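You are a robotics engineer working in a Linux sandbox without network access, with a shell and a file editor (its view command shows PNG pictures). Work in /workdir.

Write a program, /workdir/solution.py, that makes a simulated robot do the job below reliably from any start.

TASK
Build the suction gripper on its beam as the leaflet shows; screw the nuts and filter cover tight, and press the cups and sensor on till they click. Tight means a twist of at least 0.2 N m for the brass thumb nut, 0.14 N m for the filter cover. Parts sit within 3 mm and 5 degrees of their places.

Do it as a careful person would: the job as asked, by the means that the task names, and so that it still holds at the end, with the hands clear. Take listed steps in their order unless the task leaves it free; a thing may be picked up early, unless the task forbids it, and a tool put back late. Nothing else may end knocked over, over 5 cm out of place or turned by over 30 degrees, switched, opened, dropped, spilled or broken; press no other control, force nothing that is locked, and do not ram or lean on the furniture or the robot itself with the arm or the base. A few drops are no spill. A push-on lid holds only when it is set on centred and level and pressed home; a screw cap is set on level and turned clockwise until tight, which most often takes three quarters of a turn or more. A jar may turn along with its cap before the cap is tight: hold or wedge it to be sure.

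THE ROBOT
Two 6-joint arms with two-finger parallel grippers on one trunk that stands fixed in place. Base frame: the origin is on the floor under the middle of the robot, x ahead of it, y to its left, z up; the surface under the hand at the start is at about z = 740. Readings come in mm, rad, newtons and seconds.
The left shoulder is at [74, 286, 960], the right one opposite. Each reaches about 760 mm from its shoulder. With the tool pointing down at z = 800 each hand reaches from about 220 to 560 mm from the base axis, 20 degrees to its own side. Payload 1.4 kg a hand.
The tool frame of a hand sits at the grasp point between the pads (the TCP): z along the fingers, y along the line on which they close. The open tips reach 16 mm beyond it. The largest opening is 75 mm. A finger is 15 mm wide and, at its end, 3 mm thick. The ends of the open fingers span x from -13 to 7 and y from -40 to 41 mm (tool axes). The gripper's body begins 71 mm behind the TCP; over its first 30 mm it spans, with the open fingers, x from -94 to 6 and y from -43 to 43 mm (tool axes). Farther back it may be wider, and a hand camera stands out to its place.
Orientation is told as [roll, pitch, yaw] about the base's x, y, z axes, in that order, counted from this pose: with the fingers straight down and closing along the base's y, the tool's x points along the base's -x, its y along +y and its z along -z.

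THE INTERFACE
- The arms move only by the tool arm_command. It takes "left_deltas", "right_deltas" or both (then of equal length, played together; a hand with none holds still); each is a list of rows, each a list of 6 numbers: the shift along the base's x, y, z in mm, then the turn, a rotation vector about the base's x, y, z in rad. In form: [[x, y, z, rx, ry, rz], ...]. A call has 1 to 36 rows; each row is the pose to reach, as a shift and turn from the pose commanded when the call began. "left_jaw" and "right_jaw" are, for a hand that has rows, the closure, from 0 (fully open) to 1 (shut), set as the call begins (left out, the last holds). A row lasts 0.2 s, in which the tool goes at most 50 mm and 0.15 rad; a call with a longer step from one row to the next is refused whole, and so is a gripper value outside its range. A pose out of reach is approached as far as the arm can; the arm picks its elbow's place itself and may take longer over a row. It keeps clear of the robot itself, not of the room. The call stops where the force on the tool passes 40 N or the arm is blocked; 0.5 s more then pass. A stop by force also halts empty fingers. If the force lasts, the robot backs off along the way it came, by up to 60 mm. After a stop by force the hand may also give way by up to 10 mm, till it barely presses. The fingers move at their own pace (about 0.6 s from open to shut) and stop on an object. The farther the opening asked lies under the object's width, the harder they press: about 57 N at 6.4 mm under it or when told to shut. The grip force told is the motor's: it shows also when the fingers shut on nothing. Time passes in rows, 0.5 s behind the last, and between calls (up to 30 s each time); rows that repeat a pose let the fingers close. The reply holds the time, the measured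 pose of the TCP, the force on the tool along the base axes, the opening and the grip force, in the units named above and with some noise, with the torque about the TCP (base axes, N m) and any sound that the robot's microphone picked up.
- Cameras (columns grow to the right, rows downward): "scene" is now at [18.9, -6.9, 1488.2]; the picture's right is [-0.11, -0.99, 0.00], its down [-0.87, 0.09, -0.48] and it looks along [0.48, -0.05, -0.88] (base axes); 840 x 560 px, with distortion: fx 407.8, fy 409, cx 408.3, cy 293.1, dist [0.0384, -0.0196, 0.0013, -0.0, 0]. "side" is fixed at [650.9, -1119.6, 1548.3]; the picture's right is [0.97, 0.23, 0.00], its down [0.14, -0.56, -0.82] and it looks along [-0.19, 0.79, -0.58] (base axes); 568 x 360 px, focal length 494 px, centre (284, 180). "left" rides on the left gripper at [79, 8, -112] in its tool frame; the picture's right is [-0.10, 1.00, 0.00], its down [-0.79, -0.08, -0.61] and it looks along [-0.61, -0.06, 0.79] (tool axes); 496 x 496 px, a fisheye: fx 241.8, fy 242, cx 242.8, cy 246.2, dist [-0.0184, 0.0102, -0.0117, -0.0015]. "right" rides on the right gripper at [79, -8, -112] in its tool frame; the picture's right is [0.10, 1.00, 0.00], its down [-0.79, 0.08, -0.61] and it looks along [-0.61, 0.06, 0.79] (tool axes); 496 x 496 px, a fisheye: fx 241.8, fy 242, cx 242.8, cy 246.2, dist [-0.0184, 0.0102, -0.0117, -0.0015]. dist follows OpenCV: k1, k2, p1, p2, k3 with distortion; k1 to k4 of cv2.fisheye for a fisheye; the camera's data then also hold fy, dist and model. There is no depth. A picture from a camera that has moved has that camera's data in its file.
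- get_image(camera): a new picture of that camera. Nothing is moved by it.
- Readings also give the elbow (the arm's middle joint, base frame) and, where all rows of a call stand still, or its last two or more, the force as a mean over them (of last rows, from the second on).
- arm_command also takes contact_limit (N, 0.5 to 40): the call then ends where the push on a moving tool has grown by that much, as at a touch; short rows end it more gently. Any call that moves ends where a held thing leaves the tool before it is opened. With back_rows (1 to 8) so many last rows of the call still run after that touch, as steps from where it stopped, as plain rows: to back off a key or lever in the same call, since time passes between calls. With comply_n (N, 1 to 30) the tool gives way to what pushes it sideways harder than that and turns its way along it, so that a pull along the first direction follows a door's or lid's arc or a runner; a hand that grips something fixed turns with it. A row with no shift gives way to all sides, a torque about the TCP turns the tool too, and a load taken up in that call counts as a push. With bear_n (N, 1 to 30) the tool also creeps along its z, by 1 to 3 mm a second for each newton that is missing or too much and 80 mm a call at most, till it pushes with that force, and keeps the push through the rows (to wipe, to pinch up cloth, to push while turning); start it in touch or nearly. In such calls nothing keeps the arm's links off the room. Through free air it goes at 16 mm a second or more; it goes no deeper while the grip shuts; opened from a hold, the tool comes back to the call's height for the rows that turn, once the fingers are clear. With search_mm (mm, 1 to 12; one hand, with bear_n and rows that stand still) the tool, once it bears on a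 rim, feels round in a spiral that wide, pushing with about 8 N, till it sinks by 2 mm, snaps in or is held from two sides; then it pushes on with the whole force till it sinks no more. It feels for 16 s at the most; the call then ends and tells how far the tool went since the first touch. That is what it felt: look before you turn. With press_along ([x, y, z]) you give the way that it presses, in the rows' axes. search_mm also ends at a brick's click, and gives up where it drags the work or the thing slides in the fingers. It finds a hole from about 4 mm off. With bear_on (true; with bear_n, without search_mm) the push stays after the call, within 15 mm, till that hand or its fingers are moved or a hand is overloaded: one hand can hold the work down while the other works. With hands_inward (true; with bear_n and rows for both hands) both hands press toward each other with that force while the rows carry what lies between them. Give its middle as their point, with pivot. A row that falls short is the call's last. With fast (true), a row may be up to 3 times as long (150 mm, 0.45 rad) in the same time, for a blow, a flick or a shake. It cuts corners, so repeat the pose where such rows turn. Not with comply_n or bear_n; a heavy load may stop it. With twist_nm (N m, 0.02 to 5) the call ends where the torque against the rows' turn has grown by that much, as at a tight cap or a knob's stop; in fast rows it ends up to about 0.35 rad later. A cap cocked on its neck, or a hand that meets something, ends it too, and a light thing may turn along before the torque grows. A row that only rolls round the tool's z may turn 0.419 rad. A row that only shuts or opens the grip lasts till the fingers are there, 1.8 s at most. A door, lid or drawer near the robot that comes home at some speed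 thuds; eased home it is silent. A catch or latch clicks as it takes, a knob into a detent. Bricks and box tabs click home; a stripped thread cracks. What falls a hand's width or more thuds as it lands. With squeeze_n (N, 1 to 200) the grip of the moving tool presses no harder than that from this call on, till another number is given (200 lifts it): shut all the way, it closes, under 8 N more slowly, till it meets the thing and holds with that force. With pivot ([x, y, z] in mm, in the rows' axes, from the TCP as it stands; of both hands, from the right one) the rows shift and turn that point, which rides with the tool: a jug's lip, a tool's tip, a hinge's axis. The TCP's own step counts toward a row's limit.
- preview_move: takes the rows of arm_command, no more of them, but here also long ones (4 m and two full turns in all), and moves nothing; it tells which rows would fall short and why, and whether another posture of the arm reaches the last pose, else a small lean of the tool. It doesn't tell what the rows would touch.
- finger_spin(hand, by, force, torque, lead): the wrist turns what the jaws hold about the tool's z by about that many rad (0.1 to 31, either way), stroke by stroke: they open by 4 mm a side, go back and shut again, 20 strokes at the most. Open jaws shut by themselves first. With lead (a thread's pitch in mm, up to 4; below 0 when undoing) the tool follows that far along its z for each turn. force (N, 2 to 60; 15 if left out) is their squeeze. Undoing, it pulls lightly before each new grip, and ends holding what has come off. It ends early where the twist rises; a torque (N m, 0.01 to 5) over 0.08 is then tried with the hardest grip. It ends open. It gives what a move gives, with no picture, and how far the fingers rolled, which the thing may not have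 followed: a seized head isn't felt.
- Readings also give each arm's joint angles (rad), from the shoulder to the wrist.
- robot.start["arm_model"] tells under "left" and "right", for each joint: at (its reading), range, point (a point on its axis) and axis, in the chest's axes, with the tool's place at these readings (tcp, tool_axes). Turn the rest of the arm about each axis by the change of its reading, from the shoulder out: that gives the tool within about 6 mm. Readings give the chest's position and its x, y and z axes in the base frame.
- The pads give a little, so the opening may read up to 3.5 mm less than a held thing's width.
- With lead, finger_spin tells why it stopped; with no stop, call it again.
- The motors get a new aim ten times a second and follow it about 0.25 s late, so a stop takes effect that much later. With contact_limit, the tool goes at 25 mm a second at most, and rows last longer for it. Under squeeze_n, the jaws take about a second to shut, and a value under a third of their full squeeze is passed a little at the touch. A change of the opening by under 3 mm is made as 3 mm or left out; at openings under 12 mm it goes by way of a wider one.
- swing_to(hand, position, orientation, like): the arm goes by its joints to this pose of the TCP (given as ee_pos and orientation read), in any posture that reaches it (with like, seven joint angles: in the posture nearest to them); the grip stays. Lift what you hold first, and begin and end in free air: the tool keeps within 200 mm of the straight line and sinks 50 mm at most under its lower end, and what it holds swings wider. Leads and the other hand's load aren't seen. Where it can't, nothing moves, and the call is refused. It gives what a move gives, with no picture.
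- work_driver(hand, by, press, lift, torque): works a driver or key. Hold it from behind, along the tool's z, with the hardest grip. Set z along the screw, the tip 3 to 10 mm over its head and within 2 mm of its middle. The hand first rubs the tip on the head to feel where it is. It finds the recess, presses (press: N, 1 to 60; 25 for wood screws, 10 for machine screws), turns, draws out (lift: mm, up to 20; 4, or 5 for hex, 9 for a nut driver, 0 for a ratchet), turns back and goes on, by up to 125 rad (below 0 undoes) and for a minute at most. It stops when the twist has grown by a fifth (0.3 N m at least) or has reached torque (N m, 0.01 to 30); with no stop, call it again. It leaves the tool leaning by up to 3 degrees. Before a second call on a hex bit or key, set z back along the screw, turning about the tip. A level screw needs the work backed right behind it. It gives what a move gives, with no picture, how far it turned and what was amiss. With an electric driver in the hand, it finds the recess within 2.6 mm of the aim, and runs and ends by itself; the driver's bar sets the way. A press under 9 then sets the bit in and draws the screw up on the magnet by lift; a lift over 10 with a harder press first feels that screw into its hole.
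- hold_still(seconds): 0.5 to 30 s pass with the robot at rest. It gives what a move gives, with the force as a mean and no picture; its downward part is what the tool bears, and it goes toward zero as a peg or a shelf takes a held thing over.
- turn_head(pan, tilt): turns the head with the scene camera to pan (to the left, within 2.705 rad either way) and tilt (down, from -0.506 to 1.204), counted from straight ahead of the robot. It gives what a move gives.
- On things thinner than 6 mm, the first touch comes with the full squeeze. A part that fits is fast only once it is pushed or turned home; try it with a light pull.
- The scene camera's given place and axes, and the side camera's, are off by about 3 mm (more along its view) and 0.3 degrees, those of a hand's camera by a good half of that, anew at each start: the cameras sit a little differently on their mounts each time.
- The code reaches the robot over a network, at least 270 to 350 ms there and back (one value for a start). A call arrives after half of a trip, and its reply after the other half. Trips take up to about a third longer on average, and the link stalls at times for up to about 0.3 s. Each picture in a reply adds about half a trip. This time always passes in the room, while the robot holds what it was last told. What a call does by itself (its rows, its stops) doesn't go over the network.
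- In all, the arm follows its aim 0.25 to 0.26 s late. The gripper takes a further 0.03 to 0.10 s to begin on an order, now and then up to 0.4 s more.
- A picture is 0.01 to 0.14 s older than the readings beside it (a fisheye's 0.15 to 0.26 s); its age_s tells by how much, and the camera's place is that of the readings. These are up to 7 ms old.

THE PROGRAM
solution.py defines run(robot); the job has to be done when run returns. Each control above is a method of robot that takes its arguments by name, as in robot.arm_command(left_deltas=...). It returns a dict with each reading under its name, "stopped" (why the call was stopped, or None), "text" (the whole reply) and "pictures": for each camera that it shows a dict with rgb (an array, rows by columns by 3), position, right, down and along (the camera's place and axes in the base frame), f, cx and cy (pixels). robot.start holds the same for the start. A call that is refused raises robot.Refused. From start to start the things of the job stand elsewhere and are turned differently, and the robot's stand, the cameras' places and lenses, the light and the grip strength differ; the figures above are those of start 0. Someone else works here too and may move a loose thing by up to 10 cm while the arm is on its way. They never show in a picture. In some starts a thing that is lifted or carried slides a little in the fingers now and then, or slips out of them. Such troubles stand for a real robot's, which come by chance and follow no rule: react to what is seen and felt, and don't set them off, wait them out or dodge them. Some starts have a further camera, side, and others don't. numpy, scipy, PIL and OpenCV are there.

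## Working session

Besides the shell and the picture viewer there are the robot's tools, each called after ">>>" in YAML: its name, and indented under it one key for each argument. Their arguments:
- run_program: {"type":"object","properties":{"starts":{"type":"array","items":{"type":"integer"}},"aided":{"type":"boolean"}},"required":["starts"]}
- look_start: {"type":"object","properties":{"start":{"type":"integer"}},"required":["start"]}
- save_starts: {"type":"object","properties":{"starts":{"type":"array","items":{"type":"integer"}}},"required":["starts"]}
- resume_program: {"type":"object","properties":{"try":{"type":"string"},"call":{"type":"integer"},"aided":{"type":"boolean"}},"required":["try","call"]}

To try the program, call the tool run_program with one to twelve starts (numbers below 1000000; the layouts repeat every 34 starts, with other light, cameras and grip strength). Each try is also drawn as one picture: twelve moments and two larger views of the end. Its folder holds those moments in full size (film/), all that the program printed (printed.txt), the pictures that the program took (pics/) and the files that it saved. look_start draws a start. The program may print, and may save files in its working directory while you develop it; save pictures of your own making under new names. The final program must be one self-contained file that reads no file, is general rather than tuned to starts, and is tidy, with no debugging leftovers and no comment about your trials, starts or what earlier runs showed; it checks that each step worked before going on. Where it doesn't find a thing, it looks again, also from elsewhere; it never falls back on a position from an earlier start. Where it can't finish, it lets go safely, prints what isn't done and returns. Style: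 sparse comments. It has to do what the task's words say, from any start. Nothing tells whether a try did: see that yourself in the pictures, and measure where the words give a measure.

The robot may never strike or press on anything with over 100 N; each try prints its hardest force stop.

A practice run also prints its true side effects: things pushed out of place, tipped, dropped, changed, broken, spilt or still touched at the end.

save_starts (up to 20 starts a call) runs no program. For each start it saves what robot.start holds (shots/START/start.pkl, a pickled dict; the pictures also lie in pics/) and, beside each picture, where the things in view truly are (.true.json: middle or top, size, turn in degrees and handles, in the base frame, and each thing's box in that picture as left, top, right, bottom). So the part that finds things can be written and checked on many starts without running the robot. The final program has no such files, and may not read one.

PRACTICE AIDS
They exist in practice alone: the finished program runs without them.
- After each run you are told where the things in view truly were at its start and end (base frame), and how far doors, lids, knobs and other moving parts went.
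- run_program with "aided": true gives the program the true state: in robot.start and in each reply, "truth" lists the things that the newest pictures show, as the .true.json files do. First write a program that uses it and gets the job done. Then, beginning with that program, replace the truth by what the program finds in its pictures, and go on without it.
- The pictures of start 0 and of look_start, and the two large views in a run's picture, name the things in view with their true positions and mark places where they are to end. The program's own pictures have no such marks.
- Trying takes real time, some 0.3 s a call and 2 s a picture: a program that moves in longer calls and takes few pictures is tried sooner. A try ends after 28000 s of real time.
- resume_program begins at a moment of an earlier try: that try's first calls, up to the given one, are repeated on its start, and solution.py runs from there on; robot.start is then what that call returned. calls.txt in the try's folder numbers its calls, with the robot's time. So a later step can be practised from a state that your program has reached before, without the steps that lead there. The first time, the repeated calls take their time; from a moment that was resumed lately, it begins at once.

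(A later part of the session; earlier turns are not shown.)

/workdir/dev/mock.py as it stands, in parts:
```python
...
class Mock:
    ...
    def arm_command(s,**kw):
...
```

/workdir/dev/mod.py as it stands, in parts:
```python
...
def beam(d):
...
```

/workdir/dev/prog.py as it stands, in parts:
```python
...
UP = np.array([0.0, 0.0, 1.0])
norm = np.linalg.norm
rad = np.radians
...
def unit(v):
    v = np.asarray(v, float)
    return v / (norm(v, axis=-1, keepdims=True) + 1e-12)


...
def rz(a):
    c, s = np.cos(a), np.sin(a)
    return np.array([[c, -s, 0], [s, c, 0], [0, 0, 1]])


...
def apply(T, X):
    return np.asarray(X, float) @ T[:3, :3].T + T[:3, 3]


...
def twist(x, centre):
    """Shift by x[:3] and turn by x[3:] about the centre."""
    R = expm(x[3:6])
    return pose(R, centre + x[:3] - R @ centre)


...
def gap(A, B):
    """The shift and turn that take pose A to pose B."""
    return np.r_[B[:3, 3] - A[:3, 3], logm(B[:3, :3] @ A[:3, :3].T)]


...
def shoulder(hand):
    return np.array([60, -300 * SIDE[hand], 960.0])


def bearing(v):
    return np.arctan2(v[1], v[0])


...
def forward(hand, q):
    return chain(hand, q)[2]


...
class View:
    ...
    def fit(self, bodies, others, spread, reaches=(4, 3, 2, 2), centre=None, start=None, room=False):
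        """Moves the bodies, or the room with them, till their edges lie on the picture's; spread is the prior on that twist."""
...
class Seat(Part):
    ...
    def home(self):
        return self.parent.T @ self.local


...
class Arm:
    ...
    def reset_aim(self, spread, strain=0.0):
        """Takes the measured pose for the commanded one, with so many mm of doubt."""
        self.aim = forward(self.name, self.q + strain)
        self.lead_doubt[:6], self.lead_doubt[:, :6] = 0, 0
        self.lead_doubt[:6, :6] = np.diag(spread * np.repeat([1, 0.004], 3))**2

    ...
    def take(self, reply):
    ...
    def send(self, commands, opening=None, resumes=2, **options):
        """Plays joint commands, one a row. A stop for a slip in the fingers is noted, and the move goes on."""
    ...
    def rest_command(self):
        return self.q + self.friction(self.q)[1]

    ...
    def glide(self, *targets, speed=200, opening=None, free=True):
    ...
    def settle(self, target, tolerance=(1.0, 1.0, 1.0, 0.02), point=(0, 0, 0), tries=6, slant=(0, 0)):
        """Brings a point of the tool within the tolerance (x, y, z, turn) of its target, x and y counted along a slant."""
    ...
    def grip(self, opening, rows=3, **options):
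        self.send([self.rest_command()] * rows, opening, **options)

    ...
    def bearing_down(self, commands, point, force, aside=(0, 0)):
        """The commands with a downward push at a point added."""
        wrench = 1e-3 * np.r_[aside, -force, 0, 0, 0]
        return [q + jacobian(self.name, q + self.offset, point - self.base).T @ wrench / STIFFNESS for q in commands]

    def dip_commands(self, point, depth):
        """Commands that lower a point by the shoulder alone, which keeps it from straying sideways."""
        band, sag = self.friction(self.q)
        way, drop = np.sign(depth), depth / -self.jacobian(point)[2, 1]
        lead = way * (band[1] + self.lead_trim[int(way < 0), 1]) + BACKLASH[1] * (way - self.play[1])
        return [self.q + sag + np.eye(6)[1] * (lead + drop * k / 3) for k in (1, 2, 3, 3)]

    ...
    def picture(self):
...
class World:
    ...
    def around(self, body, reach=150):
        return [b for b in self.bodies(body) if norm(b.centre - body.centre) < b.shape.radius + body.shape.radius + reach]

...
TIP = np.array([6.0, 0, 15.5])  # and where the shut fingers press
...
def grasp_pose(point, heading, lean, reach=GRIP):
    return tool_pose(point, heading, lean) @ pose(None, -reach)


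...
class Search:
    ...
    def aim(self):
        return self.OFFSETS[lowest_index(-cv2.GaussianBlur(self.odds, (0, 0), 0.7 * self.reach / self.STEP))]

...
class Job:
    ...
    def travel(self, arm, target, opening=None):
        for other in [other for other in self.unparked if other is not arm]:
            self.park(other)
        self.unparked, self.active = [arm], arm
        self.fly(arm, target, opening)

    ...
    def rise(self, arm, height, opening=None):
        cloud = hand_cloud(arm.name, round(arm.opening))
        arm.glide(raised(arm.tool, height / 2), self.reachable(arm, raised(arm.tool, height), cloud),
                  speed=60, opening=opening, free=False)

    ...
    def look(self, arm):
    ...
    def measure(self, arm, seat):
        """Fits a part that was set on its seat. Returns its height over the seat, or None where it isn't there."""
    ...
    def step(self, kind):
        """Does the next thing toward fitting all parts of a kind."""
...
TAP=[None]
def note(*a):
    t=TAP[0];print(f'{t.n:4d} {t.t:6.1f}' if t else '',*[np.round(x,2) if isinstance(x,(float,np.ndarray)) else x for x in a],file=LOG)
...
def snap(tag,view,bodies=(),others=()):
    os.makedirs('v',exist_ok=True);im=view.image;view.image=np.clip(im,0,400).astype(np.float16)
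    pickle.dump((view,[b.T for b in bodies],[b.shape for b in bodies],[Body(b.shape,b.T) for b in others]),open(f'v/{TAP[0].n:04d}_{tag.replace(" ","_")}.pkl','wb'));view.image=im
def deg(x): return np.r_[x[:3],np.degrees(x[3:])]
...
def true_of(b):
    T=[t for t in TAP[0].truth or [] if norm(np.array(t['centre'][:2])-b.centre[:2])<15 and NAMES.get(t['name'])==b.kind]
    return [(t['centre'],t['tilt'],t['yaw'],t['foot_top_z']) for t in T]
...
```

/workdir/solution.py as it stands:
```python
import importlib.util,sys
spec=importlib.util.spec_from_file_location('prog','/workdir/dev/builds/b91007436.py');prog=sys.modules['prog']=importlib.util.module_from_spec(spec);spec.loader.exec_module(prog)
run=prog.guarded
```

```bash
cd /workdir; grep -v '   ! ' runs/036_start1/log.txt | cut -c1-330
```

```text
   0    0.0 beam 0.81 [593.54  32.29 740.  ]
   3    6.1   search 0.06 574 0.87 564 [-4.6   6.75 -2.31  4.45 -3.43 -4.08]
   3    6.1 look right 0.88 [ 4.45 -3.78  3.66 -3.92  3.71  3.49]
   5   10.1   search 0.87 719 0.87 719 [0. 0. 0. 0. 0. 0.]
   5   10.1 look right 0.87 [ 0.82 -3.28  0.06 -0.16 -0.38  0.21]
   7   14.3 look right 0.87 [-0.31  1.38 -0.19  0.27  0.    0.  ]
   7   14.3 lean 35.0 585.16
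   7   14.3 ===== small steps
  12   28.6 6 tip [-5.24  2.57 -2.69] F [1.55 0.51 4.3 ] off [-23.  -0. -31.] None
  13   29.9 9 tip [-5.59  2.57 -3.79] F [1.32 0.5  6.8 ] off [-38.  -0. -47.] None
  14   31.2 11 tip [-5.91  2.57 -4.47] F [ 0.6  -0.38  8.6 ] off [-48.  -0. -57.] None
  15   32.5 12 tip [-6.62  2.56 -5.63] F [ 0.62  1.37 10.2 ] off [-53.  -0. -62.] None
  16   33.8 13 tip [-6.62  2.93 -5.63] F [ 0.95 -0.32 11.4 ] off [-58.  -1. -67.] None
  17   35.2 14 tip [-7.46  2.93 -6.91] F [ 3.03  0.39 11.7 ] off [-63.  -1. -71.] None
  18   36.5 15 tip [-7.83  2.93 -7.14] F [-0.85  0.05 14.5 ] off [-68.  -2. -75.] None
  19   37.8 16 tip [-7.83  2.93 -7.14] F [ 0.98 -0.   13.8 ] off [-74.  -1. -80.] None
  20   39.1 17 tip [-8.07  2.93 -8.1 ] F [ 1.9  -0.42 14.1 ] off [-80.  -2. -84.] None
  21   40.4 18 tip [-8.88  2.93 -8.88] F [ 3.12  0.35 17.6 ] off [-84.  -2. -88.] None
  22   41.8 19 tip [-8.88  2.93 -8.89] F [ 1.95  0.44 17.  ] off [-90.  -1. -92.] None
  23   43.6 20 tip [-6.25  2.93 -4.23] F [-1.93  0.1   4.1 ] off [0. 0. 0.] stopped in row 2 (right hand): the arm was blocked (hand on something 
  23   43.6 ===== one row
  28   54.2 6 tip [-2.44  1.31 -2.94] F [-1.21 -0.    4.6 ] off [-25.  -2. -32.] None
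  29   55.4 9 tip [-2.6   1.31 -3.58] F [ 2.48 -0.35  7.3 ] off [-40.  -2. -49.] None
  30   56.4 12 tip [-4.27  1.54 -6.45] F [2.44 0.55 9.1 ] off [-55.  -3. -62.] None
  31   57.5 15 tip [-4.93  1.61 -7.19] F [ 1.65  0.25 13.4 ] off [-71.  -2. -77.] None
  32   58.8 18 tip [-6.32  1.61 -9.28] F [ 2.26  1.61 16.7 ] off [-87.  -2. -90.] None
  33   60.5 21 tip [-3.27  1.61 -3.94] F [-2.12  0.41  4.7 ] off [0. 0. 0.] stopped in row 1 (right hand): the arm was blocked (hand on something 
  33   60.5 ===== fast
  38   71.4 6 tip [-2.44  1.38 -3.52] F [ 0.76 -0.01  6.8 ] off [-26.  -0. -33.] None
  39   72.8 12 tip [-3.17  1.38 -5.73] F [ 2.19 -0.   12.3 ] off [-57.  -0. -64.] None
  40   73.9 18 tip [-6.64  1.39 -9.81] F [ 3.64  0.77 17.9 ] off [-87.  -0. -90.] None
  41   75.6 24 tip [-3.96  1.38 -5.31] F [-1.76  0.24  3.5 ] off [0. 0. 0.] stopped in row 1 (right hand): the arm was blocked (hand on something 
  41   75.6 ===== comply
  46   86.5 6 tip [-2.74  1.38 -3.82] F [0.44 0.24 5.6 ] off [-25.  -1. -32.] None
  47   87.9 12 tip [-3.76  1.38 -5.41] F [ 2.34 -0.4  10.4 ] off [-56.  -2. -64.] None
  48   89.7 18 tip [-3.06  1.38 -3.67] F [-3.68 -0.87  3.6 ] off [0. 0. 0.] stopped in row 2 (right hand): the arm was blocked (hand on something 
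  48   89.7 ===== twist
  53  100.7 6 tip [-2.41  1.38 -2.73] F [ 2.69 -1.1   5.3 ] off [-26.  -0. -33.] None
  54  102.0 12 tip [-3.65  1.38 -5.41] F [1.29 0.19 9.9 ] off [-56.  -0. -63.] None
  55  103.9 18 tip [-2.71  1.38 -3.51] F [-3.04 -0.17  5.3 ] off [0. 0. 0.] stopped in row 2 (right hand): the arm was blocked (hand on something 
  55  103.9 ===== bear
  60  114.8 6 tip [-2.91  1.31 -3.15] F [-1.35  0.17  4.7 ] off [-25.  -1. -32.] None
  61  116.1 12 tip [-5.3   1.31 -6.04] F [1.33 0.28 7.5 ] off [-54.  -0. -63.] None
  62  118.0 18 tip [-3.18  1.31 -3.44] F [-2.46 -1.08  3.8 ] off [0. 0. 0.] stopped in row 2 (right hand): the arm was blocked (hand on something 
  62  118.0 ===== bear_n
  66  127.4 per N [-4.61 -0.01 -6.55]
  67  131.3 {'bear_n': 22, 'press_along': [-0.524534633821646, -0.23741594007141475, -0.8176167129660136]} tip [ 0.27  1.31 -9.18] F [-3.41 -0.15 14.19] off [ -2.  -1. -14.] None
  67  131.3    T ["right joints allow a turn about the tool's z of: [1.92, -2.094]", 'stops so far: 6']
  68  132.6 {} tip [ 0.95  1.31 -9.13] F [-6.44  0.4  17.95] off [ -3.  -1. -14.] None
  68  132.6    T ["right joints allow a turn about the tool's z of: [1.92, -2.094]", 'stops so far: 6']
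  68  132.6 ===== bear_n down
  73  146.5 {'bear_n': 22, 'press_along': [0, 0, -1]} tip [-19.6    1.39  -8.1 ] F [-9.18 -0.   18.94] off [ -4.  -1. -13.] None
  73  146.5    T ["right joints allow a turn about the tool's z of: [1.92, -2.094]", 'stops so far: 6']
  74  147.8 {} tip [-19.97   1.39  -9.17] F [-10.56  -0.08  22.54] off [ -4.  -1. -12.] None
  74  147.8    T ["right joints allow a turn about the tool's z of: [1.92, -2.094]", 'stops so far: 6']
  74  147.8 ===== bear_on
  78  157.8 per N [-4.28  0.01 -6.05]
  79  161.8 {'bear_n': 22, 'press_along': [-0.5270949657939726, -0.23647278178757528, -0.8162423172735084], 'bear_on': True} tip [ -9.94   0.26 -12.32] F [-6.39  0.14 22.9 ] off [ -2.   1. -10.] None
  79  161.8    T ["right joints allow a turn about the tool's z of: [1.92, -2.094]", 'stops so far: 6']
  80  165.6 {'bear_n': 22, 'press_along': [-0.5270949657939726, -0.23647278178757528, -0.8162423172735084], 'bear_on': True} tip [-11.77   0.27 -18.13] F [-10.58   0.59  29.11] off [ 1. -0. -5.] None
  80  165.6    T ["right joints allow a turn about the tool's z of: [1.92, -2.094]", 'stops so far: 6']
  81  167.0 {'bear_n': 22, 'press_along': [-0.5270949657939726, -0.23647278178757528, -0.8162423172735084], 'bear_on': True} tip [-9.    0.26 -5.15] F [-13.03   0.6   30.33] off [ -1.   0. -18.] stopped in row 3 (right hand): the arm was blocked (hand on something 
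  81  167.0    T ["right joints allow a turn about the tool's z of: [1.92, -2.094]", 'stops so far: 7', 'stopped in row 3 (right hand): the arm was blocked (hand on something outside); the commanded pose is now the measured one']
  81  167.0 ===== preload + bear
  85  176.5 per N [-4.62  0.03 -6.53]
  87  182.2 {'bear_n': 22, 'press_along': [-0.527867674681249, -0.23416402598941372, -0.816408553947587]} tip [ -5.92  -0.36 -11.84] F [-2.19 -0.01 19.09] off [-43.  -0. -50.] None
  87  182.2    T ["right joints allow a turn about the tool's z of: [1.92, -2.094]", 'stops so far: 7']
  88  186.2 {'bear_n': 22, 'press_along': [-0.527867674681249, -0.23416402598941372, -0.816408553947587]} tip [ -9.62  -0.36 -19.72] F [-8.18  0.17 26.65] off [-38.  -1. -42.] None
  88  186.2    T ["right joints allow a turn about the tool's z of: [1.92, -2.094]", 'stops so far: 7']
  89  187.5 {} tip [ -9.62  -0.36 -19.72] F [-10.08   0.72  28.85] off [-38.  -1. -42.] None
  89  187.5    T ["right joints allow a turn about the tool's z of: [1.92, -2.094]", 'stops so far: 7']
  89  187.5 ===== bear + rows
  93  200.4 per N [-2.63  0.02 -3.72]
  94  203.4 rows tip [-81.54   0.09 -47.23] F [-0.61 -0.38  6.  ] off [0. 0. 0.] stopped in row 11 (right hand): the arm was blocked (hand on something
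  94  203.4    T ["right joints allow a turn about the tool's z of: [1.92, -2.094]", 'stops so far: 8', 'stopped in row 11 (right hand): the arm was blocked (hand on something outside); the commanded pose is now the measured one']
  94  203.4 ===== end
```

```bash
cd /workdir; ls runs/035_start4/ck; cat > dev/x/x3.py <<'E'

def build(self):
    seat=[s for s in self.world.fitted if not s.fast][0];arm=self.active;P=seat.home[:3,3];h=bearing(P-shoulder(arm.name));R=rz(h);lean=rad(40)
    def above(x,z): return grasp_pose(P+R@[x,0,z],h,lean,TIP)
    def st(tag,r=None): note(tag,'tip',(apply(arm.tool,TIP)-P)@R,'F',arm.force@R,r and r['stopped'] and r['stopped'][:70])
    def pic():
        v=arm.picture();snap('p',v,[seat],self.world.around(seat))
        marks=self.world.marks;f=v.fit(marks,[],[2,2,2,.002,.08,.002],(8,6,4,3,2),self.world.beam.p+14*UP,room=True);note('   beam',f.score,deg(f.x))
    self.travel(arm,above(0,45));arm.grip(0,4,squeeze_n=10);self.look(arm)
    for x in(0,-5,5,-9,9,0):
        arm.glide(above(x,34),speed=40,free=False);arm.glide(above(x+1,28),speed=40);self.look(arm);arm.settle(above(x+1,28),(.6,.6,1.5,.03),TIP);st('== over')
        arm.send(arm.dip_commands(apply(arm.tool,TIP),7));st('touch');pic()
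        arm.send(arm.dip_commands(apply(arm.tool,TIP),4));st('more')
        if x==0 and TAP[0].n>345: break
        arm.send(arm.dip_commands(apply(arm.tool,TIP),-6))
    rest,p=arm.rest_command(),apply(arm.tool,TIP)
    cmd=lambda F:arm.bearing_down([rest],p,F)[0]
    k=norm(gap(forward(arm.name,rest),forward(arm.name,cmd(10)))[:3])/10;note('k',k)
    F=8
    r=arm.send([cmd(F*u/4) for u in(1,2,3,4,4)]);st(F,r);pic()
    for _ in range(2):
        F+=80/k;step=gap(arm.aim,forward(arm.name,cmd(F)));d=unit(step[:3]);note('step',step[:3]@R,norm(step[:3]),step[3:]@R)
        rows=[[0,0,0,*(step[3:]*min(u/12,1))] for u in range(1,19)]
        r=self.robot.arm_command(**{arm.name+'_deltas':rows},bear_n=30,press_along=d.tolist());arm.take(r);st(F,r)
        if r['stopped']: arm.reset_aim(4);break
        arm.aim=twist(np.r_[80*d,step[3:]],arm.aim[:3,3])@arm.aim;pic()
    if not r['stopped']:
        for u in(.6,.3,0): r=arm.send([cmd(F*u)]*3);st(('ease',u),r)
    self.rise(arm,20);st('up');arm.grip(50,3);seat.T=seat.home;note(self.measure(arm,seat),true_of(seat))
Job.build=build
E
python3 build.py dev/x/x3.py 035_start4/ck/314.pkl
```

```text
168.pkl
30.pkl
314.pkl
340.pkl
362.pkl
386.pkl
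409.pkl
60.pkl
80.pkl
```

>>> resume_program:
  try: "runs/035_start4"
  call: 314
  aided: true

```text
start 4: the program ran to its end; ended at 773 s after 71 calls; force stops 0; side effects: none; picture: runs/037_start4/film.png
truly, at the start (base frame, mm): blue cross arm middle [331.0, 90.0, 763.0], turned 11.0 degrees; blue cross arm middle [472.0, -75.0, 763.0], turned 2.0 degrees; blue cross arm middle [411.0, 380.0, 763.0], turned 89.0 degrees; blue cross arm middle [368.0, 270.0, 763.0], turned 8.0 degrees; white filter element middle [536.0, -279.0, 748.0], turned -7.0 degrees; brass thumb nut middle [405.0, -25.0, 747.0], turned -76.0 degrees; red suction cup middle [649.0, -170.0, 751.0], turned -12.0 degrees; red suction cup middle [298.0, -268.0, 751.0], turned -122.0 degrees; brass thumb nut middle [545.0, 405.0, 747.0], turned -72.0 degrees; red suction cup middle [386.0, -391.0, 751.0], turned 138.0 degrees; red suction cup middle [386.0, 40.0, 751.0], turned -27.0 degrees; brass thumb nut middle [427.0, 253.0, 747.0], turned -139.0 degrees; red suction cup middle [439.0, -288.0, 751.0], turned -142.0 degrees; red suction cup middle [464.0, -232.0, 751.0], turned 125.0 degrees; brass thumb nut middle [439.0, 322.0, 747.0], turned -5.0 degrees; red suction cup middle [466.0, 116.0, 751.0], turned -155.0 degrees
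truly, at the end (base frame, mm): blue cross arm middle [331.0, 90.0, 763.0], turned 11.0 degrees; blue cross arm middle [542.0, -69.0, 798.0], turned -90.0 degrees; blue cross arm middle [411.0, 380.0, 763.0], turned 89.0 degrees; blue cross arm middle [368.0, 270.0, 763.0], turned 8.0 degrees; white filter element middle [536.0, -279.0, 748.0], turned -7.0 degrees; brass thumb nut middle [543.0, -69.0, 803.0], turned -128.0 degrees; red suction cup middle [649.0, -170.0, 751.0], turned -12.0 degrees; red suction cup middle [298.0, -268.0, 751.0], turned -122.0 degrees; brass thumb nut middle [545.0, 405.0, 747.0], turned -72.0 degrees; red suction cup middle [386.0, -391.0, 751.0], turned 138.0 degrees; red suction cup middle [386.0, 40.0, 751.0], turned -27.0 degrees; brass thumb nut middle [427.0, 253.0, 747.0], turned -139.0 degrees; red suction cup middle [439.0, -288.0, 751.0], turned -142.0 degrees; red suction cup middle [464.0, -232.0, 751.0], turned 125.0 degrees; brass thumb nut middle [439.0, 322.0, 747.0], turned -5.0 degrees; red suction cup middle [598.0, -70.0, 825.0], turned -175.0 degrees
Not done: cross arm, cross arm, cross arm, nut, nut, nut, cup, cup, cup, cup, cup, cup, cup, cup, filter, cover, sensor
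```

```bash
cd /workdir; ls runs | tail -1; cat runs/037*/log.txt | cut -c1-230
```

```text
037_start4
 317  664.0 look right 0.71 [-0.04  0.28  0.06  0.07 -0.01  0.  ]
 320  668.5 look right 0.7 [-0.34 -0.35 -1.05 -0.08  0.16 -0.04]
 321  670.6 == over tip [ 0.76  0.04 27.73] F [ 0.61 -0.59  0.6 ] None
 322  672.2 touch tip [-0.78  0.06 22.24] F [-1.9   0.39  0.3 ] None
 323  672.2    beam 0.64 [-0.26  0.24  0.11  0.02 -0.07 -0.12]
 324  674.5 more tip [-1.11  0.05 21.19] F [-4.02 -0.22  2.2 ] None
 328  680.5 look right 0.7 [ 0.48  0.07  0.47  0.07 -0.15 -0.01]
 331  685.4 == over tip [-3.35  0.01 27.43] F [0.57 0.3  0.6 ] None
 332  687.1 touch tip [-5.02  0.04 21.39] F [-2.86 -0.06  1.3 ] None
 333  687.1    beam 0.65 [ 0.29  0.69  0.06  0.07 -0.13 -0.13]
 334  689.4 more tip [-4.73  0.03 20.94] F [-4.21  0.09  1.4 ] None
 338  695.3 look right 0.7 [-0.01 -0.02 -0.28 -0.01  0.01 -0.03]
 343  703.6 == over tip [ 6.23  0.05 27.3 ] F [-1.89 -0.59 -1.5 ] None
 344  705.2 touch tip [ 6.54  0.05 26.87] F [-4.86 -0.4   2.8 ] None
 345  705.2    beam 0.64 [ 0.21  0.02 -0.19 -0.02  0.    0.03]
 346  707.5 more tip [ 6.51  0.04 26.89] F [-4.59 -0.52  1.7 ] None
 350  713.8 look right 0.69 [-0.15 -0.63 -0.63 -0.19  0.08  0.15]
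 351  715.9 == over tip [-8.17  0.   28.48] F [ 1.87  0.28 -0.2 ] None
 352  717.6 touch tip [-8.79  0.01 23.24] F [-4.71  0.19  1.8 ] None
 353  717.6    beam 0.66 [-0.12 -0.64 -1.26 -0.12  0.04  0.19]
 354  719.9 more tip [-8.74  0.04 23.38] F [-3.46 -0.68  0.7 ] None
 358  726.1 look right 0.7 [-0.17  0.27 -0.32  0.07  0.06 -0.12]
 364  735.5 == over tip [12.47 -0.12 28.22] F [ 0.25  0.33 -0.8 ] None
 365  737.2 touch tip [11.4 -0.1 21.6] F [-2.09  0.47  1.7 ] None
 366  737.2    beam 0.64 [-0.15 -0.49 -1.05 -0.04  0.2   0.04]
 367  739.5 more tip [12.   -0.1  22.51] F [-4.44  0.07  1.1 ] None
 371  745.8 look right 0.7 [ 0.63  0.03  0.4   0.01 -0.2   0.12]
 374  750.9 == over tip [ 0.89 -0.   27.77] F [-0.73  1.08 -1.2 ] None
 375  752.5 touch tip [ 0.24  0.01 22.67] F [-3.05  0.02  1.9 ] None
 376  752.5    beam 0.65 [ 0.87  0.31  0.3   0.   -0.18 -0.05]
 377  754.7 more tip [ 0.16  0.02 22.63] F [-4.36  0.26  1.9 ] None
 377  754.7 k 8.39
 378  756.6 8 tip [-4.5   0.09 19.46] F [-0.18 -1.67  4.7 ] None
 379  756.6    beam 0.65 [-0.67  0.   -0.69 -0.    0.18 -0.03]
 379  756.6 step [-56.54   0.3  -51.46] 76.45 [ 0.    0.23 -0.  ]
 380  762.3    ! stopped=stopped in row 18 (right hand): the arm was blocked (hand on something outside); the commanded pose is now the measured one heard=snap stopped in row 18 (right hand)=the arm was blocked (hand on something 
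 380  762.3 17.53 tip [-0.02  0.02 16.96] F [ 3.56 -0.39 15.64] stopped in row 18 (right hand): the arm was blocked (hand on something
 381  764.5 up tip [-7.72  0.14 30.8 ] F [ 1.55 -0.45  0.  ] None
 383  766.0 look right 0.68 [-0.12 -0.46  0.31 -0.04  0.06 -0.07]
 383  766.0   measure cup 0.78 172 [-0.16  0.13  1.44  0.14 -1.21 -0.  ]
 383  766.0 1.44 [([598.0, -70.0, 825.0], 0, -175.0, [814.0, 837.0])]
```

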